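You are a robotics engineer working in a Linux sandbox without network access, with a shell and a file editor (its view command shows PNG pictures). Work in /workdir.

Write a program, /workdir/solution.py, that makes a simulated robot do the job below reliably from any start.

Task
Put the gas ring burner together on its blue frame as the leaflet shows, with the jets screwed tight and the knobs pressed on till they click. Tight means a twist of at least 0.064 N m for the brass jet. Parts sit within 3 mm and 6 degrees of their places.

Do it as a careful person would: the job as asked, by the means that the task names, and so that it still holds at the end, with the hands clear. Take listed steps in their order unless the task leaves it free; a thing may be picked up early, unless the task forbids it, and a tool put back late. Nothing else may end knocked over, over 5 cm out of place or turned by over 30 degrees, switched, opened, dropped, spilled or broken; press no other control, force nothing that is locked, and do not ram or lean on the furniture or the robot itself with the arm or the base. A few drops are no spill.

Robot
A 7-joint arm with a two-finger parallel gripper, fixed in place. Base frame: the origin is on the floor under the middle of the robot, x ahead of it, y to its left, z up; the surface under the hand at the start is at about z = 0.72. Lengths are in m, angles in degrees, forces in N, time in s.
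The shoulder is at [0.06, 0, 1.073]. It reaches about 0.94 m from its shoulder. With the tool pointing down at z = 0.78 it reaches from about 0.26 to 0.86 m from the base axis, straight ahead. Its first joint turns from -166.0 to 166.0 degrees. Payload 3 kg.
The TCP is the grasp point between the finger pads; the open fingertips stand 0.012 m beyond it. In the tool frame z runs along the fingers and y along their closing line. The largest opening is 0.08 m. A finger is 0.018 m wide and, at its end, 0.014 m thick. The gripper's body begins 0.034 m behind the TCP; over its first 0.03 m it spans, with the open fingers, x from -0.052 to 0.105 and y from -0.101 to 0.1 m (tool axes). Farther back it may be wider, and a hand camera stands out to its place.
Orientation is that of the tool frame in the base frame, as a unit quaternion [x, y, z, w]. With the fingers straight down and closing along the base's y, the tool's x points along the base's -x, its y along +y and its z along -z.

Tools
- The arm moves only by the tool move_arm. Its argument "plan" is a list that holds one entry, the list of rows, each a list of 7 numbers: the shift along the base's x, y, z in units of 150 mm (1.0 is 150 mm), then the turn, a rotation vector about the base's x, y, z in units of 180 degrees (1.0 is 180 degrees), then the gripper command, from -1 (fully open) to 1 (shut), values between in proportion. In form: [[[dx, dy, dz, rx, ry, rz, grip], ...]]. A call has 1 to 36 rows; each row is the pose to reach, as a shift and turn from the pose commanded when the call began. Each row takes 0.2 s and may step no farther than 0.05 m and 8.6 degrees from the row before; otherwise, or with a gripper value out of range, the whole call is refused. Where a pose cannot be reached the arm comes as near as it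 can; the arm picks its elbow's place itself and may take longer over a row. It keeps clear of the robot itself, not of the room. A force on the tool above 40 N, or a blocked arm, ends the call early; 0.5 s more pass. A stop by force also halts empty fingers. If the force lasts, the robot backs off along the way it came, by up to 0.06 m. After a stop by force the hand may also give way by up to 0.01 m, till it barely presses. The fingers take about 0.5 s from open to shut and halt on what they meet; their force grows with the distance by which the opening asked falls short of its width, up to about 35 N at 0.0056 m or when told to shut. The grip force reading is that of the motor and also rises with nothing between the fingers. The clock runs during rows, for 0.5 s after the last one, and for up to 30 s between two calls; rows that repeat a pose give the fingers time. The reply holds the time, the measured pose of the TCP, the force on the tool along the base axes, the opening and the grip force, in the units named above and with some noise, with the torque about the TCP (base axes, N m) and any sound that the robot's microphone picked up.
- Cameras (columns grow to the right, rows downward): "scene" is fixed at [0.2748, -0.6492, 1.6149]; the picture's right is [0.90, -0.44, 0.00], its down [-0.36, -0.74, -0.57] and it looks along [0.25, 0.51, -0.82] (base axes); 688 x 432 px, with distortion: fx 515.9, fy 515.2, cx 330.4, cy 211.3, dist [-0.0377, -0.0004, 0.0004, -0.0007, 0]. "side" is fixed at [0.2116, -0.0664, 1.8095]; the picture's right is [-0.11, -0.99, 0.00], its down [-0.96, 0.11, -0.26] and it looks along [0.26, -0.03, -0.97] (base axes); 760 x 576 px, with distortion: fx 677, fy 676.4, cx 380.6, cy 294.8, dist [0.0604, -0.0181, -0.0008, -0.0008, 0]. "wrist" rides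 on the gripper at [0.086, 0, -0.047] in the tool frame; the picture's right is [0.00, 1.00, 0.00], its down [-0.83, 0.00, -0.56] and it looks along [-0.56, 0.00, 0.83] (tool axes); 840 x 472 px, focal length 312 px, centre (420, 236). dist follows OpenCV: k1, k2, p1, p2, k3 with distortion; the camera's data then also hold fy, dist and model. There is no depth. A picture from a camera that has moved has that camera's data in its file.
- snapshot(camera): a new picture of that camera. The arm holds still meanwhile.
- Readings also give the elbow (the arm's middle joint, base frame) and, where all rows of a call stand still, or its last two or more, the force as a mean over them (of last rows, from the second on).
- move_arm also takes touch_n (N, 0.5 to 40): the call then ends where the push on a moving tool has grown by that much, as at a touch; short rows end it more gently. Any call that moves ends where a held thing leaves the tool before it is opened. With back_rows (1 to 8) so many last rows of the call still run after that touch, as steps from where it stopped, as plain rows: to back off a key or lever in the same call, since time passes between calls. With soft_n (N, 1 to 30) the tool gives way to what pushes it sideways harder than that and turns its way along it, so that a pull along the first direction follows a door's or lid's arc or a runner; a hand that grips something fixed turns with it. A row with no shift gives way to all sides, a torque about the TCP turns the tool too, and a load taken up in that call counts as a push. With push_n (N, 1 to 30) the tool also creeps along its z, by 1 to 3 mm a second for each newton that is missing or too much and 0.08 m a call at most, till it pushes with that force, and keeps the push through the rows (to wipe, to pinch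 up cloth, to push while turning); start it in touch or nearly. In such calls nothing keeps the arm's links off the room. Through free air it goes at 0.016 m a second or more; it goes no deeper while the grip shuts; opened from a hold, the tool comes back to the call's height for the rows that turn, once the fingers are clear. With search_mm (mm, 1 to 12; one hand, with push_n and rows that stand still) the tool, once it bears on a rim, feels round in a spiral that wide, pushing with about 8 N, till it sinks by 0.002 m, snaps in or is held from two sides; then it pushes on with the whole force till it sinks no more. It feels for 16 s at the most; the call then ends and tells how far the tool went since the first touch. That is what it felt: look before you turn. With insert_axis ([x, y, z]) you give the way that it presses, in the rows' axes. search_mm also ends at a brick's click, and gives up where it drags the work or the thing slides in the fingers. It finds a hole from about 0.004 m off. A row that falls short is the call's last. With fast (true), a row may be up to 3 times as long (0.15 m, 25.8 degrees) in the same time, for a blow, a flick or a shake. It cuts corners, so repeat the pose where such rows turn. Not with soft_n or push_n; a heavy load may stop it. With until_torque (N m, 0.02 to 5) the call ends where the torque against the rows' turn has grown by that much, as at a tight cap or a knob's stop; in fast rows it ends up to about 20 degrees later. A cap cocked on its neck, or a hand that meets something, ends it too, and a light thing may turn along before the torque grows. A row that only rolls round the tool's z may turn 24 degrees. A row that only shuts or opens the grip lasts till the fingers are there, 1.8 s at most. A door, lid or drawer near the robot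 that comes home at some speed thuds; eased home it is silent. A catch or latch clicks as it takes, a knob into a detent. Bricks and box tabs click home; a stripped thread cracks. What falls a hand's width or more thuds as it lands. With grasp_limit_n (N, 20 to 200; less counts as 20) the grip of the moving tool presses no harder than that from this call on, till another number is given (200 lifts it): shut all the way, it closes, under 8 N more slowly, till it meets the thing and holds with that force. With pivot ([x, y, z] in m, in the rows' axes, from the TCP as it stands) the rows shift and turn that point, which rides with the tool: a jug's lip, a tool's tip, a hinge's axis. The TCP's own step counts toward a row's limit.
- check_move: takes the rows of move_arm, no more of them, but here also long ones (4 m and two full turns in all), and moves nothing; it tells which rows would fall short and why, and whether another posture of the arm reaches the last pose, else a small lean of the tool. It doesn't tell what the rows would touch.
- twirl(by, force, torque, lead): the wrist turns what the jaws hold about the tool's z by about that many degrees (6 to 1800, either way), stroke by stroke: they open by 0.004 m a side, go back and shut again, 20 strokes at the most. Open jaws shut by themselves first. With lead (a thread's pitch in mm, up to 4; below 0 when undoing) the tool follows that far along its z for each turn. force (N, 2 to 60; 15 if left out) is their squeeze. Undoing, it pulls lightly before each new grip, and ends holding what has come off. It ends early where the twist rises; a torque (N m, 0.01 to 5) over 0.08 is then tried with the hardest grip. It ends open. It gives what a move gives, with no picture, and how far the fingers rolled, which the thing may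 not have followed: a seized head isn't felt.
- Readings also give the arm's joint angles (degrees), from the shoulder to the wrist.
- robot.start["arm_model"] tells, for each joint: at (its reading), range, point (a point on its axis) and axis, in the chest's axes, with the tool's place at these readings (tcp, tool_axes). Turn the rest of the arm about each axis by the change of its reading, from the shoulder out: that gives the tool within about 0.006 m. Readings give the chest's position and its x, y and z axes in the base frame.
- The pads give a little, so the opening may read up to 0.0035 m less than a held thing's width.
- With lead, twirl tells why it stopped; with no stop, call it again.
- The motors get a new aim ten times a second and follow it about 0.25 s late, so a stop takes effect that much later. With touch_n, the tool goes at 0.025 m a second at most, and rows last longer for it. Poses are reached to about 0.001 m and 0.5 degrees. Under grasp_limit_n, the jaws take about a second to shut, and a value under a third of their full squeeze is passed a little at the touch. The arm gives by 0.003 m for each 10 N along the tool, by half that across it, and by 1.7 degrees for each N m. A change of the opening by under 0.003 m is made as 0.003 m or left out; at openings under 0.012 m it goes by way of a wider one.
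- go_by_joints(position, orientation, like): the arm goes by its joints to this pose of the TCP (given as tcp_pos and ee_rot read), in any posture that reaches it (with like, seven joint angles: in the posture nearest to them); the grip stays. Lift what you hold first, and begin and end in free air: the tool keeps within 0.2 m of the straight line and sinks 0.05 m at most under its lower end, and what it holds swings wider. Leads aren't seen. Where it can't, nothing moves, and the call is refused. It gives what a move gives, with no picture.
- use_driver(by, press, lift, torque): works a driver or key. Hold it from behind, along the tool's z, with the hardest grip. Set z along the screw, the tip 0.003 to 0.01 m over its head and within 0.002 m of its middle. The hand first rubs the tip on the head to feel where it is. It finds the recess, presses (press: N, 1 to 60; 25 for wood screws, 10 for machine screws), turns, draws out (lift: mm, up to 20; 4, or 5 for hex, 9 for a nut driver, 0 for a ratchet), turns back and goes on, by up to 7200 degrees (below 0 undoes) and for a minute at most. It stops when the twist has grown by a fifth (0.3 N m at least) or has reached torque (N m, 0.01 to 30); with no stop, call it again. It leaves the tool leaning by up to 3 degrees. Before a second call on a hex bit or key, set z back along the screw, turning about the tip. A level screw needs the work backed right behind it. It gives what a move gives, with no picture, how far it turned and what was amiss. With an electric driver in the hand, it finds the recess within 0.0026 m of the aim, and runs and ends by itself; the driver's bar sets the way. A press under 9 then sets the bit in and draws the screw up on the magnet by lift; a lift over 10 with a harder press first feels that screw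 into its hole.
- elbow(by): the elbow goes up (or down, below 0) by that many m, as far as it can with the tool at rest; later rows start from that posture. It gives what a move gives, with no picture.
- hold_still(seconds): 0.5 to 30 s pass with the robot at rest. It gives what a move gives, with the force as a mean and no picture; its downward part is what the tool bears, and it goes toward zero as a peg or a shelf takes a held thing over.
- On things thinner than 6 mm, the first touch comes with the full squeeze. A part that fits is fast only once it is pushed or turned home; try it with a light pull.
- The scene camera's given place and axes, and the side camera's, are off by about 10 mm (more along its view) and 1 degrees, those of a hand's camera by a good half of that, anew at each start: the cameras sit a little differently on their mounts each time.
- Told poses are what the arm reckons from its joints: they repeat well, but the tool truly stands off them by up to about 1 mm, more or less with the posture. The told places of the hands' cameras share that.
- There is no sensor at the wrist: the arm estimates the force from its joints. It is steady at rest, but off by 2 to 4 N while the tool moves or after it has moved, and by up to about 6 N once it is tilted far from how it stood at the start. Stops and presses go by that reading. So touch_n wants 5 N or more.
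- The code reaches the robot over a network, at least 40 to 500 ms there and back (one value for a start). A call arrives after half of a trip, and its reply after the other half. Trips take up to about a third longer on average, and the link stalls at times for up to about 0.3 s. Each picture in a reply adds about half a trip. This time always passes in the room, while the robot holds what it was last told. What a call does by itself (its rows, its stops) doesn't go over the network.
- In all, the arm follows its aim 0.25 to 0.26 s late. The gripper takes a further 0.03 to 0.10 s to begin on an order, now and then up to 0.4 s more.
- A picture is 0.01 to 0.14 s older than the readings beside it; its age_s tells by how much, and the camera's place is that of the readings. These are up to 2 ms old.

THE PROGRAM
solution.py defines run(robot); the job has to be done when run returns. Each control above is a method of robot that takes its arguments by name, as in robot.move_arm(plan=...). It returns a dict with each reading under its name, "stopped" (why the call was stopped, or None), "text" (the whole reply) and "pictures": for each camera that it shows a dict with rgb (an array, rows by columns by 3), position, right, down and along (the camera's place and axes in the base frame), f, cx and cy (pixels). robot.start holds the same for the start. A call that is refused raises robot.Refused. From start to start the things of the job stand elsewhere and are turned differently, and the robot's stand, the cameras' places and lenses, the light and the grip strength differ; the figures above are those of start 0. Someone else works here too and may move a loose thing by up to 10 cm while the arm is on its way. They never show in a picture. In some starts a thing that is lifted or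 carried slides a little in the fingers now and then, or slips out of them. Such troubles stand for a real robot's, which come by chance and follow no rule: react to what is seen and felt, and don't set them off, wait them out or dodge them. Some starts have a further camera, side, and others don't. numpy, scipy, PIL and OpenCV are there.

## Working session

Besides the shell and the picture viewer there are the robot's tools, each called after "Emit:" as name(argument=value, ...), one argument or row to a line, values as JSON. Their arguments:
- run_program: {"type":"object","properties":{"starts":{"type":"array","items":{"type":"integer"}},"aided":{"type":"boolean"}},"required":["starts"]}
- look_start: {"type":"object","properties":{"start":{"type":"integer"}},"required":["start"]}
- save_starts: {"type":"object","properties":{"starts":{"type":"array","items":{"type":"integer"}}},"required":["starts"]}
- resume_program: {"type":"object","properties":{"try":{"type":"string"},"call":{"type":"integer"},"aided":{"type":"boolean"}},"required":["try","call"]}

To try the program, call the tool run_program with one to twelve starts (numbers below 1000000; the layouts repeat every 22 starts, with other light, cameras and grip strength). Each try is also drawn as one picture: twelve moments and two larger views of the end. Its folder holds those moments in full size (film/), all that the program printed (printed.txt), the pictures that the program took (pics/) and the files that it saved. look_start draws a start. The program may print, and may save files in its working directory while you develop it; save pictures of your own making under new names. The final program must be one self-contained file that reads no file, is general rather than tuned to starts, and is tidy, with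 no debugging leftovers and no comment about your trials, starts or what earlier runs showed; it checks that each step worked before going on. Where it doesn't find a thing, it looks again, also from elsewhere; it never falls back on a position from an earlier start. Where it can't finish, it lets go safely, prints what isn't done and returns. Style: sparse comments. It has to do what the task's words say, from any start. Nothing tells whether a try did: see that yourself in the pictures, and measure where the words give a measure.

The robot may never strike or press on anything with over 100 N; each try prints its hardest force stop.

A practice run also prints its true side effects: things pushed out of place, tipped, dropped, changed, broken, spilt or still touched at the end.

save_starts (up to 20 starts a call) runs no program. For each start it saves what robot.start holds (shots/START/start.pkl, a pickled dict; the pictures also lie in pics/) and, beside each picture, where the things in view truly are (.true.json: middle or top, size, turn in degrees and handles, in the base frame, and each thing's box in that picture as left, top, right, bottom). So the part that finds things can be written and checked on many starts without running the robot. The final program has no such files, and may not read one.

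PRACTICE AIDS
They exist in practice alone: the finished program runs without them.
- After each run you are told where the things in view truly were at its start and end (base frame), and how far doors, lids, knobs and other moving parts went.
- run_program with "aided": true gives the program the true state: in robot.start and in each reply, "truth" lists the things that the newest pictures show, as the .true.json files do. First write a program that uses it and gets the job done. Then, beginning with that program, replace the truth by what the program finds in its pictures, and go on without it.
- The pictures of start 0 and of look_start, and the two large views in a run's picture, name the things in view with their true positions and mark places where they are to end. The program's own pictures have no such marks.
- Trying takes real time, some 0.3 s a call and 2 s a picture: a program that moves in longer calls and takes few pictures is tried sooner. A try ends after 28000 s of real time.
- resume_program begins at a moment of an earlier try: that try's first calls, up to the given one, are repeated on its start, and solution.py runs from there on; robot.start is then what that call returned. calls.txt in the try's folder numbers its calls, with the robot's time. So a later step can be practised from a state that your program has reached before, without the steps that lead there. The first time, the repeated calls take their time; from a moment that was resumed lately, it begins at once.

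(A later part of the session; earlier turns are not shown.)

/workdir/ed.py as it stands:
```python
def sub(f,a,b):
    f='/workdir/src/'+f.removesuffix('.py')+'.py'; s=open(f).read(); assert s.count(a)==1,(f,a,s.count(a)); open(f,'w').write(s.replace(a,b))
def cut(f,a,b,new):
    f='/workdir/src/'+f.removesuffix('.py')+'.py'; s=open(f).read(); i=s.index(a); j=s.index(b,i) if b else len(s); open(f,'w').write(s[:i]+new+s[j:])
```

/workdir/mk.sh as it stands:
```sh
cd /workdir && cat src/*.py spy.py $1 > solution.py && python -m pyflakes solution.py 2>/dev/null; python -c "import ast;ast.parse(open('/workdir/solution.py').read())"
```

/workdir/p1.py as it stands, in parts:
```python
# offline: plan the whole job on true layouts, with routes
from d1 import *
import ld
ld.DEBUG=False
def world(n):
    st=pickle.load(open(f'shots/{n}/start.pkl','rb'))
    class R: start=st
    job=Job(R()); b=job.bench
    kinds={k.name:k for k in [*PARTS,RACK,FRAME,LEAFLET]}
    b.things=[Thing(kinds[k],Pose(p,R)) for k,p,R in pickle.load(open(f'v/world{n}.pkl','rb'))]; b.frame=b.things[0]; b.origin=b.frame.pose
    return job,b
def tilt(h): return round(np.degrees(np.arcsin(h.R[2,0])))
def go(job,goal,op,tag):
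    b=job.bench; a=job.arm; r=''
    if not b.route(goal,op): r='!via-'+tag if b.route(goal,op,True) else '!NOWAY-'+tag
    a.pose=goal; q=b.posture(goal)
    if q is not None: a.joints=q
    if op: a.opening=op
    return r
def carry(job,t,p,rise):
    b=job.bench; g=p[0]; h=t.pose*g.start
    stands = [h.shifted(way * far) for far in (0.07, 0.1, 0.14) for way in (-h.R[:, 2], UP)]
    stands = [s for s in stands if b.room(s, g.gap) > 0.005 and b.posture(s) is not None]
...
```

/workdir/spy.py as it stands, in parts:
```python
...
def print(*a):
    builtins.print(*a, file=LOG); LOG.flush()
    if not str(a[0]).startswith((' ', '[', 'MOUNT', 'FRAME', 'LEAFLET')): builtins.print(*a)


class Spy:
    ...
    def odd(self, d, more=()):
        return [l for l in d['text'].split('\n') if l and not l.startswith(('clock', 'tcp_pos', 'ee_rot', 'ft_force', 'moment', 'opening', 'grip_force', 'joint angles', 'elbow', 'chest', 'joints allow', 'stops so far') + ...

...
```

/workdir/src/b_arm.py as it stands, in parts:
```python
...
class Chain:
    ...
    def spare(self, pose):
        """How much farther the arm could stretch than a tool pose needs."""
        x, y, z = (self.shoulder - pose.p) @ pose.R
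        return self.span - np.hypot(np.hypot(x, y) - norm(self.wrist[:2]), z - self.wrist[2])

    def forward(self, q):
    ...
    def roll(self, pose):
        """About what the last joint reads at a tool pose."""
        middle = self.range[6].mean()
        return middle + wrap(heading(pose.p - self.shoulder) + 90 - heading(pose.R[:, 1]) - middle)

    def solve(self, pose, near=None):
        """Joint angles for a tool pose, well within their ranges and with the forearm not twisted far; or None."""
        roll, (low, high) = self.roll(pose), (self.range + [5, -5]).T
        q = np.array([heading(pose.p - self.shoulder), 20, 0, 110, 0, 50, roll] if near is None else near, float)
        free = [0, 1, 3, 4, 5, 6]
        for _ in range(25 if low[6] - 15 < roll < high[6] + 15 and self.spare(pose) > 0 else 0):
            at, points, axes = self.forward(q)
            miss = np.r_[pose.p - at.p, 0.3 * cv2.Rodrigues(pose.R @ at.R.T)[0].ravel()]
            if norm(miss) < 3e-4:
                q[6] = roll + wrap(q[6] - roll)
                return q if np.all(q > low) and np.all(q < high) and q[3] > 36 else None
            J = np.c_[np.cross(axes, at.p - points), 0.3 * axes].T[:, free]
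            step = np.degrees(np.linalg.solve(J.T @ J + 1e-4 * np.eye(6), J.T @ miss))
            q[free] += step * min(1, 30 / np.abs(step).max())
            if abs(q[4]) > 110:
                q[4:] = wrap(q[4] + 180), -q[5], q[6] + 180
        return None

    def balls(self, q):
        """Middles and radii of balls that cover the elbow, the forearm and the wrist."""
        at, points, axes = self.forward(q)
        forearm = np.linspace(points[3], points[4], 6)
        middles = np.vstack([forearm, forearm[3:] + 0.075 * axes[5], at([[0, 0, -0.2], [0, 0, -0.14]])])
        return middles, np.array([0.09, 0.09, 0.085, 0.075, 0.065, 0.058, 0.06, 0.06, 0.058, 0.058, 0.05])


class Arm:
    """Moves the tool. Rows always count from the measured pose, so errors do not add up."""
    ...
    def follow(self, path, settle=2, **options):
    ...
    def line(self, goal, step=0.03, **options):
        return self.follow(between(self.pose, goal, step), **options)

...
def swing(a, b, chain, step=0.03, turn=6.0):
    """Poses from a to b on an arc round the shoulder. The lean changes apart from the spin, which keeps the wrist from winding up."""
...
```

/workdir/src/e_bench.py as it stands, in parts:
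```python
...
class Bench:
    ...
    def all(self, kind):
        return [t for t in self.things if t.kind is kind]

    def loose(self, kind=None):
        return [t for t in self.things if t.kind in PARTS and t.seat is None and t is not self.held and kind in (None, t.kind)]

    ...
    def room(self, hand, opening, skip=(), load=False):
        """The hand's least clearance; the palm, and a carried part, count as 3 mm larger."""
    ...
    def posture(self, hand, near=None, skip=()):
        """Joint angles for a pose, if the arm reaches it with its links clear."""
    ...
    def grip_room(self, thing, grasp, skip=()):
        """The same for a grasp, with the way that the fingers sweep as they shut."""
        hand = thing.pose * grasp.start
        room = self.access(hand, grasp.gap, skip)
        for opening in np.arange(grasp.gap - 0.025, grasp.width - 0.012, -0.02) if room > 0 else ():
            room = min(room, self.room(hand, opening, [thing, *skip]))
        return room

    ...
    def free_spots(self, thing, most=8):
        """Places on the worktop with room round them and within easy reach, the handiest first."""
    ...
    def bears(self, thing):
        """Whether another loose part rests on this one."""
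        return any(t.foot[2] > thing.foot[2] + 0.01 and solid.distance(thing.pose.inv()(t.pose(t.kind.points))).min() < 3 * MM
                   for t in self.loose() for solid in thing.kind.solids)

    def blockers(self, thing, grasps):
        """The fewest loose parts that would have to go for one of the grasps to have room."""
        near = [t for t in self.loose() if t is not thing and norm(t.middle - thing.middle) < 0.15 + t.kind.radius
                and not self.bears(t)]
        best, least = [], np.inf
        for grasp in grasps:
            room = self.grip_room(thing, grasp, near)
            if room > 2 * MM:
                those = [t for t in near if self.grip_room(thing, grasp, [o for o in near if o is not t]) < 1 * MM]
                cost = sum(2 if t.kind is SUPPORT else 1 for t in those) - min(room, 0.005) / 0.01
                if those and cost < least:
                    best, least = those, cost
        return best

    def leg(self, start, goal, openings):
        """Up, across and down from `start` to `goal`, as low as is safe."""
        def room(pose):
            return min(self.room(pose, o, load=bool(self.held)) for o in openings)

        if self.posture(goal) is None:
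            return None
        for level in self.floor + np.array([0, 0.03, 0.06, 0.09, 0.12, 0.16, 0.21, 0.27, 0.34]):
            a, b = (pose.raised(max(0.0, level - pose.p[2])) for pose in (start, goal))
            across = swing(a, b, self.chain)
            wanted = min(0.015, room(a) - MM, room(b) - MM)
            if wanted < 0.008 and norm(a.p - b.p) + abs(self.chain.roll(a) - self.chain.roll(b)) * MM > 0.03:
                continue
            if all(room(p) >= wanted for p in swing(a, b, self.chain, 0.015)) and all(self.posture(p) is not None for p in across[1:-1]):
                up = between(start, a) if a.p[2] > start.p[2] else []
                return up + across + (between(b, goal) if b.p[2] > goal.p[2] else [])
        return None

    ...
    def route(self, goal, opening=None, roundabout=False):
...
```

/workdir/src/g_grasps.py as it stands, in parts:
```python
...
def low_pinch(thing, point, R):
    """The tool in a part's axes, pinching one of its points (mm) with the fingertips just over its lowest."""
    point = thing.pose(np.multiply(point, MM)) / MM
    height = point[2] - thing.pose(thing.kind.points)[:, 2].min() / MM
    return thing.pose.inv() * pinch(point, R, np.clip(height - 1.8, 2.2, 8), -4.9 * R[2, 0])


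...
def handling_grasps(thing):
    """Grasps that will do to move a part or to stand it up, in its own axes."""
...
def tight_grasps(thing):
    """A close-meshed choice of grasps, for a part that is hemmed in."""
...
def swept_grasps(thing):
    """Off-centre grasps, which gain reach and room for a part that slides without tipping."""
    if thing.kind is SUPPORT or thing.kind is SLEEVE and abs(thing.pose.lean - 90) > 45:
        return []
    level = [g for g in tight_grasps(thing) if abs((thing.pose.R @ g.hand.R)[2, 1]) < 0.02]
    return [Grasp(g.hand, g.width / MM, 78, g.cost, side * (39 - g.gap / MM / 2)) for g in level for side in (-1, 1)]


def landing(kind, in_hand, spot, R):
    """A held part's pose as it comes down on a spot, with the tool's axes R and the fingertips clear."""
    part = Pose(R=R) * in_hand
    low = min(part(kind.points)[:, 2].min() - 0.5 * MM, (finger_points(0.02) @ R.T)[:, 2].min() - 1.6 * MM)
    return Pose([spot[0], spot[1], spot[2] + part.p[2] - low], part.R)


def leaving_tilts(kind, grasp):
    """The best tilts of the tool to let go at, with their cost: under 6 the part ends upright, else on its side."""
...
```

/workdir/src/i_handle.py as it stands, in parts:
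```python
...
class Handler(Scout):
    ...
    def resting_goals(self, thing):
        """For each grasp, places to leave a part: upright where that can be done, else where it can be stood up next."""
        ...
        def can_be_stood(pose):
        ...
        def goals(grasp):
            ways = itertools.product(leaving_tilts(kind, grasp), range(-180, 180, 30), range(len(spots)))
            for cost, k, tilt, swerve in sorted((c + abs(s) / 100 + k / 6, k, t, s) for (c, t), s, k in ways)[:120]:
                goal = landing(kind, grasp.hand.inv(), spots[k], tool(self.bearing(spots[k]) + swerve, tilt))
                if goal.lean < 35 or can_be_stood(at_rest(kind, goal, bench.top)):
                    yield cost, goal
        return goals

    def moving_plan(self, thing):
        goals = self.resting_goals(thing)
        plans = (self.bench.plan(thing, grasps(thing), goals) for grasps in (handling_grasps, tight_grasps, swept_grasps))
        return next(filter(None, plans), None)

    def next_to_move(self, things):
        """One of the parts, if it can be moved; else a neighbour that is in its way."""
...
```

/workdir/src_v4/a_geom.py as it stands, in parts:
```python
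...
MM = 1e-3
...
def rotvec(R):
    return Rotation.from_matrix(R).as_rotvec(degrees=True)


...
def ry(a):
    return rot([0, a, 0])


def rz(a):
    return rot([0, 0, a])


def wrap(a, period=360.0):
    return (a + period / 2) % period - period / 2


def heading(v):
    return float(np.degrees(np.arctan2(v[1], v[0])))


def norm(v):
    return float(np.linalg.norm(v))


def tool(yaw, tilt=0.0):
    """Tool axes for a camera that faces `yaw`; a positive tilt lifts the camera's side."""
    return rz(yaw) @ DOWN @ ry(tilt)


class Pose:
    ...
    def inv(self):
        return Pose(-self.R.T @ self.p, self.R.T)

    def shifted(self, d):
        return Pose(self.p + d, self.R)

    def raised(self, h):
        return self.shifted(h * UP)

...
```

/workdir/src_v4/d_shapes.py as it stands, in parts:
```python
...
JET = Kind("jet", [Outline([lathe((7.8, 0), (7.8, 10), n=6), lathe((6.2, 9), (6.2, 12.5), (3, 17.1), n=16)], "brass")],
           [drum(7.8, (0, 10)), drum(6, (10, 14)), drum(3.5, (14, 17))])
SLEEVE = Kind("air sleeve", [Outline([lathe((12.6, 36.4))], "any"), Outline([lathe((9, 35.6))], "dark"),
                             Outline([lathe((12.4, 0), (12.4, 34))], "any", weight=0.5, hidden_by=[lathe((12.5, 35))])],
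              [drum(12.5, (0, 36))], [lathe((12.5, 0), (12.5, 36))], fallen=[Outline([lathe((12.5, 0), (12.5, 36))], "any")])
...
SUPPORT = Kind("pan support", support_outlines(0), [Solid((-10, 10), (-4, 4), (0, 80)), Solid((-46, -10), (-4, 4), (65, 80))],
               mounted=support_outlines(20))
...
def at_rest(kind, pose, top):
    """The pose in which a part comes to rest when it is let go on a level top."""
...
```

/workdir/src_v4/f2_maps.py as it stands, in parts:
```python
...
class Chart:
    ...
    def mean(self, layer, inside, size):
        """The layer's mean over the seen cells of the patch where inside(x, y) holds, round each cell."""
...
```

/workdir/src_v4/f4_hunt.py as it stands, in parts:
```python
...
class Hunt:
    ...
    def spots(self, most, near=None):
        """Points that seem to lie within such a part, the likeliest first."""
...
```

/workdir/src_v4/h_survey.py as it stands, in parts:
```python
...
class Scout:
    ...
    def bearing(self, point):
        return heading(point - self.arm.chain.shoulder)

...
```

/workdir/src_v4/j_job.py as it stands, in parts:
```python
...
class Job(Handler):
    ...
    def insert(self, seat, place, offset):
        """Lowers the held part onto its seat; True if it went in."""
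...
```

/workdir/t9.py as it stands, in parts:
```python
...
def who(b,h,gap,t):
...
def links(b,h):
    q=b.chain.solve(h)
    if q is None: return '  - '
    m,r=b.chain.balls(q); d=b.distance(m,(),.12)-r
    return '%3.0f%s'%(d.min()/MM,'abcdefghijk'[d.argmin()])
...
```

```bash
cd /workdir && export OMP_NUM_THREADS=1 && cat > t11.py <<'E'
from t9 import *
for n in map(int,sys.argv[1:]):
    job,b=world(n); inv=b.origin.inv()
    t=max(b.loose(JET),key=lambda t:norm(t.middle-b.chain.shoulder)); br=job.bearing(t.middle); print(n,'bearing',br,'along',heading(t.pose.R[:,2])-br)
    b.things=[x for x in b.things if x.kind not in (SUPPORT,SLEEVE,JET) or x is t]
    print(' '*7+''.join('%15d'%d for d in range(-20,81,10)))
    for sw in (0,.0255):
     for base,tilts in ((0,(-20,-23,-26)),(180,(20,25,30,35,40,45))):
      for tl in tilts:
        row=''
        for dy in range(-20,81,10):
            h=t.pose*low_pinch(t,(0,0,7),tool(br+base+dy,tl)); h=max((h.shifted(s*sw*h.R[:,1]) for s in (-1,1)),key=b.chain.spare); s=b.chain.spare(h); d,w=who(b,h,.027+2*sw,t)
            row+=' %3.0f %s %3.0f%s|'%(s/MM,links(b,h),d/MM,w)
        print('%3d %3d'%(base,tl),row)
     print()
E
python t11.py 9 14
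```

```text
9 bearing -35.971578558604605 along 38.19913367255153
                   -20            -10              0             10             20             30             40             50             60             70             80
  0 -20  -11   -  -22L|  -8   -  -16L|  -8   -  -11L|  -8   -   -7R| -11   -   -7R| -15   -   -7R| -21   -  -10R| -28   -  -10R| -37   -   -4R| -47   -    4j| -58   -    3j|
  0 -23   -5   -  -21L|  -2   -  -17L|  -1   -  -11R|  -2   -  -10R|  -5   -   -9R|  -9   -   -9R| -16   -   -9R| -24   -   -9R| -34   -   -5R| -45   -    3j| -58   -    3j|
  0 -26    1   -  -21L|   4  30a -15L|   5  30a  -9R|   4  30a  -9R|   1   -  -10R|  -4   -  -10R| -11   -  -11R| -20   -  -11R| -31   -   -6R| -44   -    3j| -58   -    3j|
180  20  -11   -  -22L|  -8   -  -16L|  -8   -  -11L|  -8   -    1L| -11   -    4j| -15   -    5j| -21   -    6j| -28   -    5j| -37   -    4j| -47   -    4j| -58   -    3j|
180  25   -1   -  -21L|   2   -  -16L|   3  30a  -8L|   2   -    3j|  -1   -    4j|  -6   -    5j| -12   -    6j| -21   -    5j| -32   -    4j| -44   -    3j| -58   -    4j|
180  30    8  30a -22L|  11  30a -15L|  11  30a  -4L|  11  30a   3j|   8   -    2R|   2   -    5j|  -5   -    2R| -15   -    0R| -28   -    4j| -42   -    3R| -58   -    3j|
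180  35   14  30a -22L|  17  30a -13L|  18  30a  -2L|  17   -    2R|  14   -    1R|   9   -    2R|   1   -    1R| -10   -   -1R| -24   -    2R| -41   -    1R| -59   -    2R|
180  40   19  14i -23L|  22  10i -11L|  22  30a  -4R|  22   -   -4R|  19   -   -3R|  14   -   -4R|   6   -   -4R|  -6   -   -2R| -22   -   -3R| -40   -   -4R| -61   -   -1R|
180  45   22   9i -24L|  24   -  -10L|  24  12i  -9R|  24   -   -6R|  22   -   -5R|  18   -   -6R|  10   -   -9R|  -3   -   -3R| -20   -   -5R| -40   -   -6R| -63   -   -5R|

  0 -20   -2   -  -10R|  -4   -  -10R|  -8   -  -22L|  -4   -  -12L|  -2   -  -11L|  -2   -   -7R|  -4   -   -4R|  -8   -   -9R| -15   -   -7R| -23   -   -5R| -33   -    5j|
  0 -23    4  30a  -9R|   2   -  -11R|  -1   -  -20L|   2  30a -12L|   4  30a -10L|   4  30a  -9R|   1   -   -7R|  -4   -   -8R| -11   -   -9R| -21   -   -7R| -33   -    5j|
  0 -26   10  30a -11R|   8  30a  -9R|   4  30a -18L|   8  30a -12L|  10  30a -11R|   9  30a -10R|   6  30a  -8R|  -0   -   -8R|  -9   -  -10R| -20   -   -8R| -33   -    3R|
180  20   -2   -   -5L|  -4   -   -1L|  -8   -  -22L|  -4   -  -12L|  -2   -  -11L|  -2   -   -0L|  -4   -    6j|  -8   -    5j| -15   -    5j| -23   -    5j| -33   -    5j|
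180  25    8  30a  -5L|   6  30a  -0L|   3  30a -19L|   6  30a -12L|   8   -  -10L|   7   -    1L|   4   -    6j|  -1   -    4R| -10   -    4R| -20   -    5j| -33   -    4R|
180  30   16  30a  -6L|  15  30a  -1R|  11  30a -16L|  15  30a -12L|  16   -   -9L|  15   -    2L|  12   -    2R|   5   -   -1R|  -5   -   -1R| -18   -    2R| -33   -   -1R|
180  35   23  30i  -7R|  21  30a  -7R|  18  30a -13L|  21   -  -13L|  23   -   -8L|  22   -    2R|  18   -    0R|  10   -   -6R|  -2   -   -7R| -17   -   -1R| -34   -   -4R|
180  40   28  18i  -6L|  26  12i  -7R|  22  21i -11L|  26   -  -13L|  28   -   -7L|  27   -   -4R|  23   -   -4R|  14   -   -7R|   1   -  -12R| -16   -   -4R| -36   -   -5R|
180  45   31  26i  -8R|  28   -   -9R|  24  -7i -12L|  28   -  -12L|  31   -   -6L|  31   -   -5R|  26   -   -9R|  17   -  -11R|   3   -   -8R| -16   -   -7R| -38   -  -10R|

14 bearing -30.913593499164865 along 108.84113095328418
                   -20            -10              0             10             20             30             40             50             60             70             80
  0 -20  -12   -  -26L| -10   -  -23L|  -9   -  -22L| -10   -  -17L| -12   -  -12L| -16   -   -6R| -22   -   -6R| -30   -   -6R| -38   -   -3R| -48   -    4j| -59   -    3j|
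  0 -23   -6   -  -26L|  -3   -  -24L|  -2   -  -21L|  -3   -  -18L|  -6   -  -11R| -11   -  -11R| -17   -   -7R| -25   -   -7R| -35   -   -4R| -47   -    3j| -59   -    3j|
  0 -26   -0   -  -27L|   3  30a -25L|   4  30a -21L|   3  30a -17L|  -0   -  -12R|  -5   -  -11R| -12   -  -11R| -21   -  -10R| -32   -   -5R| -45   -    2R| -59   -    3j|
180  20  -12   -  -26L| -10   -  -23L|  -9   -  -22L| -10   -  -17L| -12   -  -12L| -16   -    2L| -22   -    3j| -30   -    3j| -38   -    3j| -48   -    4j| -59   -    3j|
180  25   -2   -  -26L|   1   -  -25L|   2   -  -21L|   1   -  -18L|  -2   -   -8L|  -7   -    3j| -14   -    3j| -23   -    3j| -33   -    3j| -46   -    3j| -59   -    3j|
180  30    6  30a -27L|   9  30a -26L|  10  30a -21L|   9  30a -17L|   6   -   -4L|   1   -    3j|  -7   -    3j| -17   -    3j| -29   -    3j| -43   -    3j| -59   -    3j|
180  35   13  30a -29L|  16  30a -26L|  17  30a -22L|  16   -  -15L|  13   -   -1L|   8   -    3j|  -0   -    3j| -12   -    3j| -26   -    4j| -42   -    3j| -61   -    3j|
180  40   18  26i -30L|  20  22i -27L|  21  30a -22L|  20   -  -12L|  18   -    2L|  13   -    3j|   4   -    3j|  -8   -    3j| -23   -    3j| -42   -    3j| -62   -    3j|
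180  45   21  19i -33L|  23   -  -29L|  23  12i -22L|  23   -   -9L|  21   -    3j|  17   -    3j|   8   -    3j|  -4   -    3j| -21   -    3j| -42   -    2R| -65   -    3j|

  0 -20   -4   -  -11L|  -6   -   -6R|  -9   -  -36L|  -5   -  -32L|  -4   -  -15L|  -4   -   -6R|  -6   -   -7R| -10   -   -9R| -16   -   -6R| -24   -   -6R| -34   -    3j|
  0 -23    3  30a -11L|   1   -   -7R|  -3   -  -37L|   1   -  -30L|   3  30a -13L|   2   -   -8R|  -0   -  -11R|  -5   -   -9R| -13   -   -9R| -23   -   -9R| -34   -    3R|
  0 -26    8  30a -11L|   7  30a -11R|   3  30a -37L|   7  30a -27L|   8  30a -11L|   8  30a  -8R|   5  30a -12R|  -1   -   -9R| -10   -  -12R| -21   -   -8R| -34   -   -2R|
180  20   -4   -  -11L|  -6   -   -5L|  -9   -  -36L|  -5   -  -32L|  -4   -  -15L|  -4   -   -1L|  -6   -    3L| -10   -    4j| -16   -    3j| -24   -    2L| -34   -    3j|
180  25    7  30a -11L|   5  30a  -6L|   1   -  -37L|   5  30a -28L|   7   -  -11L|   6   -   -1L|   3   -    3L|  -3   -    4j| -11   -    3j| -21   -    3j| -34   -    3j|
180  30   15  30a -12L|  13  30a  -7L|  10  30a -36L|  14  30a -25L|  15   -   -8L|  14   -   -1L|  10   -    3L|   3   -    3j|  -7   -    3j| -19   -    3j| -35   -    3j|
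180  35   22  30a -13L|  20  30a  -9L|  16  30a -36L|  20   -  -21L|  22   -   -4L|  21   -   -1L|  16   -    3L|   8   -    3j|  -3   -    4j| -18   -    3j| -36   -    2R|
180  40   26  26i -15L|  24  25i -10L|  21  21i -35L|  24   -  -19L|  26   -   -4L|  26   -    0L|  21   -    3L|  13   -    4j|  -0   -    3j| -17   -    0R| -37   -   -1R|
180  45   30  28i -17L|  27   -  -12L|  23  -1i -33L|  27   -  -16L|  30   -   -4L|  29   -    2L|  25   -    3L|  16   -    4j|   1   -   -1R| -17   -   -1R| -40   -   -5R|
```

```bash
cd /workdir && export OMP_NUM_THREADS=1 && cat > /tmp/e.py <<'E'
import sys; sys.path.insert(0,'/workdir')
from ed import *
sub('b_arm','''        middle = self.range[6].mean()
        return middle + wrap(heading(pose.p - self.shoulder) + 90 - heading(pose.R[:, 1]) - middle)
''','''        middle, forearm = self.range[6].mean(), rz(heading(pose.p - self.shoulder)) @ ry(30)[:, 0]
        return middle + wrap(180 - heading(forearm @ pose.R) - middle)
''')
sub('e_bench','''        near = [t for t in self.loose() if t is not thing and norm(t.middle - thing.middle) < 0.15 + t.kind.radius
                and not self.bears(t)]''','''        near = [t for t in self.loose() if t is not thing and not self.bears(t)
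                and norm(t.middle - thing.middle) < (0.3 if t.kind is SUPPORT else 0.15 + t.kind.radius)]''')
E
python /tmp/e.py; sh mk.sh; python - <<'E'
from p1 import *
job,b=world(14); ch=b.chain
rng=np.random.default_rng(0); e=[]
for k in range(600):
    r=rng.uniform(.35,.85); br=rng.uniform(-50,50)
    p=Pose([.06+r*np.cos(np.radians(br)),r*np.sin(np.radians(br)),rng.uniform(.74,.95)],tool(br+rng.uniform(-180,180),rng.uniform(-30,50)))
    q=ch.solve(p)
    if q is not None: e.append((r,abs(q[6]-ch.roll(p)),q[4],q[5]))
e=np.array(e); print(len(e),np.percentile(e[:,1],[50,90,97,100])); print(np.round(e[np.argsort(-e[:,1])[:12]],2))
E
python t11.py 9 14 | grep -v '^  0' | cut -c1-150;  (python p1.py 9 & python p1.py 14; wait)
```

```text
458 [ 7.3744 37.2865 52.4207 71.5188]
[[  0.43  71.52 -69.86 -23.28]
 [  0.51  67.97  96.08  28.39]
 [  0.36  66.37  88.76  12.49]
 [  0.35  66.1   81.49   5.69]
 [  0.55  65.56 -91.83  13.98]
 [  0.41  63.51 -80.46   9.  ]
 [  0.37  59.8  -81.44  18.14]
 [  0.49  59.43 -91.02  45.22]
 [  0.41  58.39  82.29  38.21]
 [  0.35  58.19  73.4   29.86]
 [  0.41  55.7  -73.91  25.09]
 [  0.54  55.33  80.69  23.45]]
9 bearing -35.971578558604605 along 38.19913367255153
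                   -20            -10              0             10             20             30             40             50             60        
180  20  -11   -  -22L|  -8   -  -16L|  -8   -  -11L|  -8   -    1L| -11   -    4j| -15   -    5j| -21   -    6j| -28   -    5j| -37   -    4j| -47   
180  25   -1   -  -21L|   2   -  -16L|   3  30a  -8L|   2   -    3j|  -1   -    4j|  -6   -    5j| -12   -    6j| -21   -    5j| -32   -    4j| -44   
180  30    8  30a -22L|  11  30a -15L|  11  30a  -4L|  11  30a   3j|   8   -    2R|   2   -    5j|  -5   -    2R| -15   -    0R| -28   -    4j| -42   
180  35   14  30a -22L|  17  30a -13L|  18  30a  -2L|  17   -    2R|  14   -    1R|   9   -    2R|   1   -    1R| -10   -   -1R| -24   -    2R| -41   
180  40   19  14i -23L|  22  10i -11L|  22  30a  -4R|  22   -   -4R|  19   -   -3R|  14  30a  -4R|   6  30a  -4R|  -6   -   -2R| -22   -   -3R| -40   
180  45   22   9i -24L|  24   3i -10L|  24  12i  -9R|  24   -   -6R|  22  30a  -5R|  18  30a  -6R|  10  30a  -9R|  -3   -   -3R| -20   -   -5R| -40   

180  20   -2   -   -5L|  -4   -   -1L|  -8   -  -22L|  -4   -  -12L|  -2   -  -11L|  -2   -   -0L|  -4   -    6j|  -8   -    5j| -15   -    5j| -23   
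180  25    8  30a  -5L|   6  30a  -0L|   3  30a -19L|   6  30a -12L|   8   -  -10L|   7   -    1L|   4   -    6j|  -1   -    4R| -10   -    4R| -20   
180  30   16  30a  -6L|  15  30a  -1R|  11  30a -16L|  15  30a -12L|  16   -   -9L|  15   -    2L|  12   -    2R|   5  30a  -1R|  -5   -   -1R| -18   
180  35   23  30i  -7R|  21  30a  -7R|  18  30a -13L|  21   -  -13L|  23   -   -8L|  22   -    2R|  18  30a   0R|  10  30a  -6R|  -2   -   -7R| -17   
180  40   28  18i  -6L|  26  12i  -7R|  22  21i -11L|  26   -  -13L|  28   -   -7L|  27  30a  -4R|  23  30a  -4R|  14  30a  -7R|   1   -  -12R| -16   
180  45   31  26i  -8R|  28  18i  -9R|  24  -7i -12L|  28   -  -12L|  31   -   -6L|  31  30a  -5R|  26  30a  -9R|  17  30a -11R|   3   -   -8R| -16   

14 bearing -30.913593499164865 along 108.84113095328418
                   -20            -10              0             10             20             30             40             50             60        
180  20  -12   -  -26L| -10   -  -23L|  -9   -  -22L| -10   -  -17L| -12   -  -12L| -16   -    2L| -22   -    3j| -30   -    3j| -38   -    3j| -48   
180  25   -2   -  -26L|   1   -  -25L|   2   -  -21L|   1   -  -18L|  -2   -   -8L|  -7   -    3j| -14   -    3j| -23   -    3j| -33   -    3j| -46   
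180  30    6  30a -27L|   9  30a -26L|  10  30a -21L|   9  30a -17L|   6   -   -4L|   1   -    3j|  -7   -    3j| -17   -    3j| -29   -    3j| -43   
180  35   13  30a -29L|  16  30a -26L|  17  30a -22L|  16   -  -15L|  13   -   -1L|   8   -    3j|  -0   -    3j| -12   -    3j| -26   -    4j| -42   
180  40   18  26i -30L|  20  22i -27L|  21  30a -22L|  20   -  -12L|  18   -    2L|  13  30a   3j|   4   -    3j|  -8   -    3j| -23   -    3j| -42   
180  45   21  19i -33L|  23  12i -29L|  23  12i -22L|  23   -   -9L|  21  30a   3j|  17  30a   3j|   8  30a   3j|  -4   -    3j| -21   -    3j| -42   

180  20   -4   -  -11L|  -6   -   -5L|  -9   -  -36L|  -5   -  -32L|  -4   -  -15L|  -4   -   -1L|  -6   -    3L| -10   -    4j| -16   -    3j| -24   
180  25    7  30a -11L|   5  30a  -6L|   1   -  -37L|   5  30a -28L|   7   -  -11L|   6   -   -1L|   3   -    3L|  -3   -    4j| -11   -    3j| -21   
180  30   15  30a -12L|  13  30a  -7L|  10  30a -36L|  14  30a -25L|  15   -   -8L|  14   -   -1L|  10   -    3L|   3  30a   3j|  -7   -    3j| -19   
180  35   22  30a -13L|  20  30a  -9L|  16  30a -36L|  20   -  -21L|  22   -   -4L|  21   -   -1L|  16  30a   3L|   8  30a   3j|  -3   -    4j| -18   
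180  40   26  26i -15L|  24  25i -10L|  21  21i -35L|  24   -  -19L|  26   -   -4L|  26  30a   0L|  21  30a   3L|  13  30a   4j|  -0   -    3j| -17   
180  45   30  28i -17L|  27  20i -12L|  23  -1i -33L|  27   -  -16L|  30   -   -4L|  29  30a   2L|  25  30a   3L|  16  30a   4j|   1   -   -1R| -17   

9 19s up35>-28 je/120 mv10>8[3] up35>-28 je/60 SU:mv0>0 SU:mv0>0 STUCK jet[ 0.0996 -0.2769  0.0068] sl sl mv*35>35[4] sl ri he cr cr su su su su kn kn
14 35s up-20>48[2] je/120 mvSWEEP30>32[3] up-25>48 je/60 SU:mv0>0 mv0>-24[3] up45>-24 je/120 sl sl(-10) SU:mv0>0 sl(20) ri he cr cr su su su su kn kn
```

```bash
cd /workdir && export OMP_NUM_THREADS=1 && cat > t12.py <<'E'
from t9 import *
job,b=world(9); inv=b.origin.inv()
t=max(b.loose(JET),key=lambda t:norm(t.middle-b.chain.shoulder)); br=job.bearing(t.middle)
b.things=[x for x in b.things if x.kind is not JET or x is t]
near=[x for x in b.loose() if x is not t and norm(x.middle-t.middle)<.3]
print([(x.kind.name,np.round(inv(x.pose.p)*1000).tolist()) for x in near])
for g in handling_grasps(t)+tight_grasps(t)+swept_grasps(t):
    r=b.grip_room(t,g,near)
    if r>0:
        h=t.pose*g.start
        print(round(r/MM,1),round(wrap(heading(h.R[:,1])-90-br)),tilt(h),g.gap,round(b.chain.spare(h)/MM),np.round(b.chain.solve(h)),[k for k,x in enumerate(near) if b.grip_room(t,g,[o for o in near if o is not x])<MM])
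for x in near: print(x.kind.name, bool(job.moving_plan(x)))
E
python t12.py
```

```text
[('pan support', [19.0, -166.0, 8.0]), ('pan support', [16.0, -210.0, 8.0]), ('pan support', [13.0, -254.0, 8.0]), ('pan support', [10.0, -298.0, 8.0]), ('air sleeve', [82.0, -331.0, 0.0]), ('air sleeve', [-162.0, -372.0, 0.0])]
1.1 -174 30 0.027 11 [ -36.   81.    0.   47.    8.   23. -192.] [2, 3]
3.4 -169 30 0.027 10 [ -36.   81.    0.   46.   14.   24. -202.] [2, 3]
1.2 176 25 0.078 4 [ -38.   83.    0.   39.   -2.   32. -176.] [2, 3, 4]
pan support True
pan support True
pan support True
pan support True
air sleeve False
air sleeve True
```

```bash
cd /workdir && export OMP_NUM_THREADS=1 && cat > t12.py <<'E'
from t9 import *
job,b=world(9); inv=b.origin.inv()
t=max(b.loose(JET),key=lambda t:norm(t.middle-b.chain.shoulder)); br=job.bearing(t.middle)
b.things=[x for x in b.things if x.kind is not JET or x is t]
for k in range(4):
    try: o=job.next_to_move([t])
    except Trouble: b.things.append(t); break
    p=job.moving_plan(o); print(o.kind.name,inv(o.pose.p),'->',inv(p[1].p)); 
    if o is t: break
    o.pose=at_rest(o.kind,p[1],b.top)
G=job.resting_goals(t)
for g in handling_grasps(t)+tight_grasps(t)+swept_grasps(t):
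    r=b.grip_room(t,g)
    if r>0:
        h=t.pose*g.start
        print(round(r/MM,1),round(wrap(heading(h.R[:,1])-90-br)),tilt(h),g.gap,round(b.chain.spare(h)/MM),np.round(b.chain.solve(h)),leaving_tilts(JET,g),len(list(G(g))))
print(np.round(inv(b.free_spots(t))*1000))
E
python t12.py
```

```text
pan support [ 0.013  -0.2539  0.008 ] -> [-0.3038 -0.29    0.0005]
pan support [ 0.0097 -0.2978  0.008 ] -> [-0.3038 -0.07    0.0005]
1.1 -174 30 0.027 11 [ -36.   81.    0.   47.    8.   23. -192.] [(6.1729439606650125, 32), (6.25, np.float64(30.0)), (6.672943960665009, 28)] 3
1.0 -169 30 0.027 10 [ -36.   81.    0.   46.   14.   24. -202.] [(6.19457931269336, 32), (6.2500000000000036, np.float64(30.0)), (6.69457931269336, 28)] 3
[[-282. -170.    0.]
 [-222.  -90.    0.]
 [-222.  -50.    0.]
 [-322. -170.    0.]
 [-122. -150.    0.]
 [-222.  -10.    0.]
 [-242. -250.    0.]
 [-262. -210.    0.]]
```

```bash
cd /workdir && export OMP_NUM_THREADS=1 && cat > x4.py <<'E'


def run(robot):
    robot = Spy(robot); arm = Arm(robot); ch = arm.chain
    br = -20.0
    def at(dy, tl, r=0.862, z=0.90): return Pose([0.06 + r * np.cos(np.radians(br)), r * np.sin(np.radians(br)), z], tool(br + 180 + dy, tl))
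    def go(p, tag):
        ok = arm.follow(swing(arm.pose, p, ch)); q = ch.solve(p)
        builtins.print(tag, 'spare %.0f' % (ch.spare(p) / MM), 'err', np.round((arm.pose.p - p.p) / MM, 1), '%.1f' % norm(rotvec(arm.pose.R @ p.R.T)), np.round(arm.joints), None if q is None else np.round(q), arm.stopped, robot.odd(arm.reply))
    def ln(p, tag):
        ok = arm.line(p); q = ch.solve(p)
        builtins.print(tag, 'spare %.0f' % (ch.spare(p) / MM), 'err', np.round((arm.pose.p - p.p) / MM, 1), '%.1f' % norm(rotvec(arm.pose.R @ p.R.T)), np.round(arm.joints), None if q is None else np.round(q), arm.stopped, robot.odd(arm.reply))
    br = -50.0
    go(at(0, 20, 0.7, 1.0), 'start')
    ln(at(0, 30, 0.89, 0.92), 'out')
    for dy in (10, 15, 20, 25, 30, 35):
        ln(at(dy, 30, 0.885, 0.92), 'dy %d' % dy)
    ln(at(0, 30, 0.885, 0.92), 'back')
    ln(at(0, 20, 0.7, 1.0), 'in')
    go(at(180, 0, 0.6, 1.0), 'mid')
    go(at(70, 10, 0.7, 1.0), 'other')
    for dy in (55, 45, 40, 35, 30, 25):
        ln(at(dy, 30, 0.872 if dy > 45 else 0.88, 0.92), 'dy %d' % dy)
    ln(at(70, 10, 0.7, 1.0), 'in')
E
sh mk.sh x4.py; python - <<'E'
from p1 import *
job,b=world(9); ch=b.chain; br=-50
for dy,r in ((0,.89),(20,.885),(35,.885),(55,.872),(45,.88),(25,.88)):
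    p=Pose([0.06 + r * np.cos(np.radians(br)), r * np.sin(np.radians(br)), .92], tool(br + 180 + dy, 30)); print(dy,ch.spare(p),b.room(p,.08),b.origin.inv()(p.p))
E
```

```text
0 0.008926522125943803 0.027 [-0.018  -0.4517  0.1999]
20 0.008779214007664904 0.027 [-0.0212 -0.4479  0.1999]
35 -0.0019583337407315105 0.027 [-0.0212 -0.4479  0.1999]
55 -0.01232675825367091 0.027 [-0.0296 -0.4379  0.1999]
45 -0.007403640590157856 0.027 [-0.0245 -0.4441  0.1999]
25 0.010857281048474277 0.027 [-0.0245 -0.4441  0.1999]
```

```bash
cd /workdir && sed -i 's/0.89, 0.92/0.88, 0.92/; s/0.885, 0.92/0.875, 0.92/g; s/0.872 if dy > 45 else 0.88/0.85 if dy > 45 else 0.865/' x4.py && sh mk.sh x4.py
```

```text
(no output)
```

Emit:
run_program(
  starts=[9],
)

```text
start 9: the program ran to its end; ended at 46 s after 20 calls; force stops 0; side effects: none; picture: runs/020_start9/film.png
truly, at the start (base frame, m): air sleeve middle [0.732, -0.56, 0.738], turned -4.0 degrees; air sleeve middle [0.465, -0.412, 0.738], turned -11.0 degrees; air sleeve middle [0.489, -0.602, 0.738], turned -148.0 degrees; outer burner ring middle [0.562, -0.013, 0.732], turned -89.0 degrees; inner burner head middle [0.421, -0.145, 0.732], turned 134.0 degrees; large brass crown middle [0.863, 0.124, 0.728], turned 131.0 degrees; small brass crown middle [0.433, 0.131, 0.728], turned 160.0 degrees; pan support middle [0.652, -0.394, 0.768], turned -4.0 degrees; pan support middle [0.648, -0.438, 0.768], turned -4.0 degrees; pan support middle [0.645, -0.482, 0.768], turned -4.0 degrees; pan support middle [0.642, -0.526, 0.768], turned -4.0 degrees; brass jet middle [0.38, -0.313, 0.727], turned 20.0 degrees; brass jet middle [0.726, -0.365, 0.727], turned 67.0 degrees; brass jet middle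 [0.758, -0.506, 0.727], turned 7.0 degrees; red valve knob middle [0.615, 0.213, 0.731], turned -130.0 degrees; red valve knob middle [0.42, 0.024, 0.731], turned -8.0 degrees
truly, at the end (base frame, m): air sleeve middle [0.732, -0.56, 0.738], turned -4.0 degrees; air sleeve middle [0.465, -0.412, 0.738], turned -11.0 degrees; air sleeve middle [0.489, -0.602, 0.738], turned -148.0 degrees; outer burner ring middle [0.562, -0.013, 0.732], turned -89.0 degrees; inner burner head middle [0.421, -0.145, 0.732], turned 134.0 degrees; large brass crown middle [0.863, 0.124, 0.728], turned 131.0 degrees; small brass crown middle [0.433, 0.131, 0.728], turned 160.0 degrees; pan support middle [0.652, -0.394, 0.768], turned -4.0 degrees; pan support middle [0.648, -0.438, 0.768], turned -4.0 degrees; pan support middle [0.645, -0.482, 0.768], turned -4.0 degrees; pan support middle [0.642, -0.526, 0.768], turned -4.0 degrees; brass jet middle [0.38, -0.313, 0.727], turned 20.0 degrees; brass jet middle [0.726, -0.365, 0.727], turned 67.0 degrees; brass jet middle [0.758, -0.506, 0.727], turned 7.0 degrees; red valve knob middle [0.615, 0.213, 0.731], turned -130.0 degrees; red valve knob middle [0.42, 0.024, 0.731], turned -8.0 degrees
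0 spare 23 err [-0.2  0.6  0.3] 0.4 [ -59.   61.   14.   56.  -10.   33. -188.] [ -50.   61.    0.   56.    9.   34. -197.] None ['mean force: [-0.49, -2.18, 0.5]']
dy 15 spare 21 err [ 0.1 -0.4 -0.2] 0.3 [ -61.   63.   18.   54.   -9.   35. -195.] None None ['mean force: [-0.57, -1.45, -0.07]']
dy 20 spare 19 err [ 0.3 -0.  -0.2] 0.2 [ -62.   64.   21.   53.   -8.   38. -202.] None None ['mean force: [0.51, -1.85, -0.06]']
dy 25 spare 16 err [-0.2  0.5 -0.2] 0.4 [ -63.   65.   23.   51.   -8.   40. -208.] None None ['mean force: [-0.85, -1.91, 0.03]']
dy 30 spare 12 err [-0.3 -0.4  0.2] 0.3 [ -70.   71.   40.   47.  -25.   44. -209.] None None ['mean force: [-0.34, -1.71, -0.15]']
dy 35 spare 8 err [-0.  -0.5  0.1] 0.4 [ -75.   82.   68.   40.  -54.   55. -209.] None None ['mean force: [0.31, -1.33, -0.46]']
back spare 24 err [0.6 0.5 0.5] 0.4 [ -75.   73.   52.   52.  -63.   45. -158.] [ -50.   61.    0.   57.    0.   33. -180.] None ['mean force: [-0.05, -2.44, 0.16]']
in spare 165 err [-0.7 -0.2 -0.9] 0.2 [-106.   44.   67.  103.  -57.   47. -147.] [ -50.   22.    0.  106.    0.   32. -180.] None ['mean force: [0.58, -1.49, 0.28]']
mid spare 190 err [0.6 0.  0.3] 0.1 [-94.  18.  47. 112. -16.  56.  11.] [-50.  13.   0. 113.   0.  55.  -0.] None ['mean force: [-0.25, -2.04, -0.41]']
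other spare 106 err [-0.2  0.3  0.4] 0.1 [-75.  32.  29.  90.  -6.  58. 112.] [-52.  29.   0.  90.  11.  59. 102.] None ['mean force: [-0.42, -1.42, 0.5]']
dy 55 spare 10 err [-0.5  0.  -0.1] 0.3 [-67.  67.  27.  46.   2.  55. 116.] [-54.  65.   0.  45.  30.  58. 107.] None ['mean force: [0.11, -2.64, -0.58]']
dy 45 spare 8 err [ 0.4  0.3 -0.4] 0.5 [-54.  67.   0.  41.  27.  55. 119.] None None ['mean force: [-0.68, -1.76, -0.13]']
dy 40 spare 13 err [-0.8 -0.5  0.3] 0.2 [-47.  64. -13.  47.  41.  51. 119.] None None ['mean force: [-0.42, -1.63, -0.74]']
dy 35 spare 18 err [0.8 0.6 0. ] 0.2 [-36.  67. -35.  49.  62.  54. 118.] None None ['mean force: [-0.59, -1.99, -0.43]']
dy 30 spare 22 err [-0.7  0.8  0.2] 1.7 [-26.  77. -65.  50.  90.  64. 119.] None None ['mean force: [-0.27, -2.17, -0.66]']
dy 25 spare 26 err [-0.6  0.8  0.3] 6.2 [-26.  77. -65.  51.  91.  63. 119.] None None ['out of reach, approached as far as the arm can: row 1 (row 1: joint 7 at its end (1 is at the shoulder); short by 0.001 m and 3.0 degrees)']
in spare 106 err [-0.6  0.1 -0.2] 0.5 [ -2.  59. -77.  86.  67.  83.  77.] [-52.  29.   0.  90.  11.  59. 102.] None ['mean force: [-0.38, -0.78, -0.31]']
```

```bash
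cd /workdir && export OMP_NUM_THREADS=1 && cat > /tmp/e.py <<'E'
import sys; sys.path.insert(0,'/workdir')
from ed import *
cut('b_arm','''    def solve(self''','''    def balls''','''    def solve(self, pose, near=None):
        """Joint angles for a tool pose, well within their ranges and with the forearm not twisted far; or None.

        Near full stretch, the elbow may swing aside where the last joint is at its end.
        """
        roll, spare, (low, high) = self.roll(pose), self.spare(pose), (self.range + [4, -4]).T
        q = np.array([heading(pose.p - self.shoulder), 20, 0, 110, 0, 50, roll] if near is None else near, float)
        q[2], free = 0, [0, 1, 3, 4, 5, 6]
        for _ in range(30 if spare > 0 else 0):
            at, points, axes = self.forward(q)
            miss = np.r_[pose.p - at.p, 0.3 * cv2.Rodrigues(pose.R @ at.R.T)[0].ravel()]
            if norm(miss) < 3e-4:
                q[6] = roll + wrap(q[6] - roll)
                if low[6] < q[6] < high[6] or spare > 0.06:
                    return q if np.all(q > low) and np.all(q < high) and q[3] > 36 and abs(q[2]) < 45 else None
                q[6], free = np.clip(q[6], low[6] + 1, high[6] - 1), [0, 1, 2, 3, 4, 5]
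                continue
            J = np.c_[np.cross(axes, at.p - points), 0.3 * axes].T[:, free]
            step = np.degrees(np.linalg.solve(J.T @ J + 1e-4 * np.eye(6), J.T @ miss))
            q[free] += step * min(1, 30 / np.abs(step).max())
            if abs(q[4]) > 110:
                q[4:] = wrap(q[4] + 180), -q[5], q[6] + 180
        return None

''')
sub('e_bench','''    def leg(self, start, goal, openings):''','''    def passable(self, path):
        """Whether the arm can follow the poses without a joint having to leap."""
        q = None
        for pose in path:
            before, q = q, self.posture(pose, q)
            if q is None or before is not None and np.abs(q - before).max() > 50:
                return False
        return True

    def leg(self, start, goal, openings):''')
sub('e_bench','''all(self.posture(p) is not None for p in across[1:-1])''','''self.passable(across[1:])''')
sub('i_handle','''            for cost, k, tilt, swerve in sorted((c + abs(s) / 100 + k / 6, k, t, s) for (c, t), s, k in ways)[:120]:
                goal = landing(kind, grasp.hand.inv(), spots[k], tool(self.bearing(spots[k]) + swerve, tilt))
                if goal.lean < 35 or can_be_stood(at_rest(kind, goal, bench.top)):
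                    yield cost, goal
''','''            nearer = []
            for cost, k, tilt, swerve in sorted((c + abs(s) / 100 + k / 6, k, t, s) for (c, t), s, k in ways)[:120]:
                goal = landing(kind, grasp.hand.inv(), spots[k], tool(self.bearing(spots[k]) + swerve, tilt))
                if goal.lean < 35 or can_be_stood(at_rest(kind, goal, bench.top)):
                    yield cost, goal
                elif all(norm(thing.middle - spot) > 0.15 for spot in spots):
                    nearer.append((cost + 4, goal))
            yield from nearer
''')
E
python /tmp/e.py; sh mk.sh; python t11.py 9 14 | grep -v '^  0' | cut -c1-150 | head -18;  (python p1.py 9 & python p1.py 14; wait)
```

```text
9 bearing -35.971578558604605 along 38.19913367255153
                   -20            -10              0             10             20             30             40             50             60        
180  20  -11   -  -22L|  -8   -  -16L|  -8   -  -11L|  -8   -    1L| -11   -    4j| -15   -    5j| -21   -    6j| -28   -    5j| -37   -    4j| -47   
180  25   -1   -  -21L|   2   -  -16L|   3  30a  -8L|   2   -    3j|  -1   -    4j|  -6   -    5j| -12   -    6j| -21   -    5j| -32   -    4j| -44   
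180  30    8  30a -22L|  11  30a -15L|  11  30a  -4L|  11  30a   3j|   8  30a   2R|   2   -    5j|  -5   -    2R| -15   -    0R| -28   -    4j| -42   
180  35   14  30a -22L|  17  30a -13L|  18  30a  -2L|  17  30a   2R|  14  30a   1R|   9  30a   2R|   1   -    1R| -10   -   -1R| -24   -    2R| -41   
180  40   19  14i -23L|  22  10i -11L|  22  30a  -4R|  22  30a  -4R|  19  30a  -3R|  14  30a  -4R|   6  30a  -4R|  -6   -   -2R| -22   -   -3R| -40   
180  45   22   9i -24L|  24   3i -10L|  24  12i  -9R|  24  30a  -6R|  22  30a  -5R|  18  30a  -6R|  10  30a  -9R|  -3   -   -3R| -20   -   -5R| -40   

180  20   -2   -   -5L|  -4   -   -1L|  -8   -  -22L|  -4   -  -12L|  -2   -  -11L|  -2   -   -0L|  -4   -    6j|  -8   -    5j| -15   -    5j| -23   
180  25    8  30a  -5L|   6  30a  -0L|   3  30a -19L|   6  30a -12L|   8  30a -10L|   7   -    1L|   4   -    6j|  -1   -    4R| -10   -    4R| -20   
180  30   16  30a  -6L|  15  30a  -1R|  11  30a -16L|  15  30a -12L|  16  30a  -9L|  15   -    2L|  12  30a   2R|   5  30a  -1R|  -5   -   -1R| -18   
180  35   23  30i  -7R|  21  30a  -7R|  18  30a -13L|  21  30a -13L|  23  30a  -8L|  22  30a   2R|  18  30a   0R|  10  30a  -6R|  -2   -   -7R| -17   
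180  40   28  18i  -6L|  26  12i  -7R|  22  21i -11L|  26  30a -13L|  28  30a  -7L|  27  30a  -4R|  23  30a  -4R|  14  30a  -7R|   1   -  -12R| -16   
180  45   31  26i  -8R|  28  18i  -9R|  24  -7i -12L|  28  21f -12L|  31  30a  -6L|  31  30a  -5R|  26  30a  -9R|  17  30a -11R|   3   -   -8R| -16   

14 bearing -30.913593499164865 along 108.84113095328418
                   -20            -10              0             10             20             30             40             50             60        
14 20s up-20>48[2] je/120 mvSWEEP0>0[3] up45>-24 je/60 mvSWEEP30>32[3] up-25>48 je/120 sl sl(-10) SU:mv0>0 sl(20) ri he cr cr su su su su kn kn
9 38s up35>-28 je/120 mv10>8[3] up35>-28 je/60 SU:mv0>0 SU:mv0>0 mv30>32[2] up-15>48[1]!NOWAY-down je/120 sl sl mv*35>35[4] sl ri he cr cr su su su su kn kn
```

```bash
cd /workdir && export OMP_NUM_THREADS=1 && python - <<'E'
import re
s=open('p1.py').read()
s=s.replace("    if not b.route(goal,op): r='!via-'+tag if b.route(goal,op,True) else '!NOWAY-'+tag\n","""    if not b.route(goal,op):
        r='!via-'+tag if b.route(goal,op,True) else '!NOWAY-'+tag
        if 'NOWAY' in r and os.environ.get('WHY'):
            print(tag,'from',b.origin.inv()(a.pose.p),tilt(a.pose),b.chain.solve(a.pose),'to',b.origin.inv()(goal.p),tilt(goal),b.chain.solve(goal),b.posture(goal) is not None)
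            for h in (0,.1,.2):
              for p in swing(a.pose.raised(h),goal.raised(h),b.chain)[::3]:
                q=b.chain.solve(p); print('   ',h,None if q is None else np.round(q),b.posture(p) is not None,round(b.room(p,op or a.opening,load=bool(b.held))/MM))
""").replace("from d1 import *","from d1 import *\nimport os")
open('p1.py','w').write(s)
E
WHY=1 python p1.py 9 > /tmp/a9.txt & python p1.py 0 1 2 3 4 5 6 7 8 10; wait; cat /tmp/a9.txt
```

```text
0 13s mv0>0 mv0>0 up45>-24 je/120 up45>-24 je/120 up-25>48 je/120 sl sl sl ri he cr cr su su su su kn kn
1 29s up45>-20 je/120 up-20>48[2] je/60 mv30>16!NOWAY-stand!NOWAY-carry up-25>48 je/120 sl sl sl ri he cr cr su su su su(10) kn kn
2 7s up-25>48 je/120 up-25>48 je/120 up-25>48 je/120 sl sl sl ri he cr cr su su su su(10) kn kn
3 10s mv10>10 up-20>48 je/120 up-20>48 je/60 mv-10>-10[3] up-20>48 je/120 sl sl sl ri he cr cr su su su su(10) kn kn
4 11s mv0>0 up-25>48 je/120 up-25>48 je/120 mv-10>-12 up45>-24 je/120 sl sl sl(-10) ri he cr(30) cr su su su su(10) kn kn
5 18s mv0>0 up45>-20 je/120 up35>-28 je/120 mv0>0 up45>-24 je/120 sl sl sl ri he(-10) cr cr su su su su!NOWAY-stand kn(-10) kn
6 16s mv0>0 up45>-24 je/120 up-20>48[2] je/120 mv0>8[3] up-25>48 je/120 sl sl sl ri he cr cr su su su su!via-stand kn kn(-30)!NOWAY-carry
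7 15s up-20>48[2] je/120 mv0>0 up40>-24 je/60 up-25>48 je/120 sl sl SU:mv0>0 mv*40>40[4] sl ri he cr(-30) cr su su su su kn kn
8 24s up-25>48 je/120 up-25>48 je/120 up40>-28!NOWAY-stand je/120 sl sl sl ri he cr cr su su su su(20) kn kn
10 9s mv0>-20 up-25>48 je/120 up-25>48 je/120 mv10>10 up-25>48 je/120 sl sl sl ri he cr cr su su su su kn kn
down from [-0.2338 -0.0741  0.0846] -15 [-49.4514  19.7178   0.     144.6915 -60.5561   1.2924  64.7742] to [-0.2231 -0.0888  0.042 ] -15 None False
    0 None False 14
    0.1 [-43.   5.   0. 151. -17.  10.  28.] True 27
    0.2 [-41. -10.   0. 149.  -8.  26.  20.] True 27
9 38s up35>-28 je/120 mv10>8[3] up35>-28 je/60 SU:mv0>0 SU:mv0>0 mv30>32[2] up-15>48[1]!NOWAY-down je/120 sl sl mv*35>35[4] sl ri he cr cr su su su su kn kn
```

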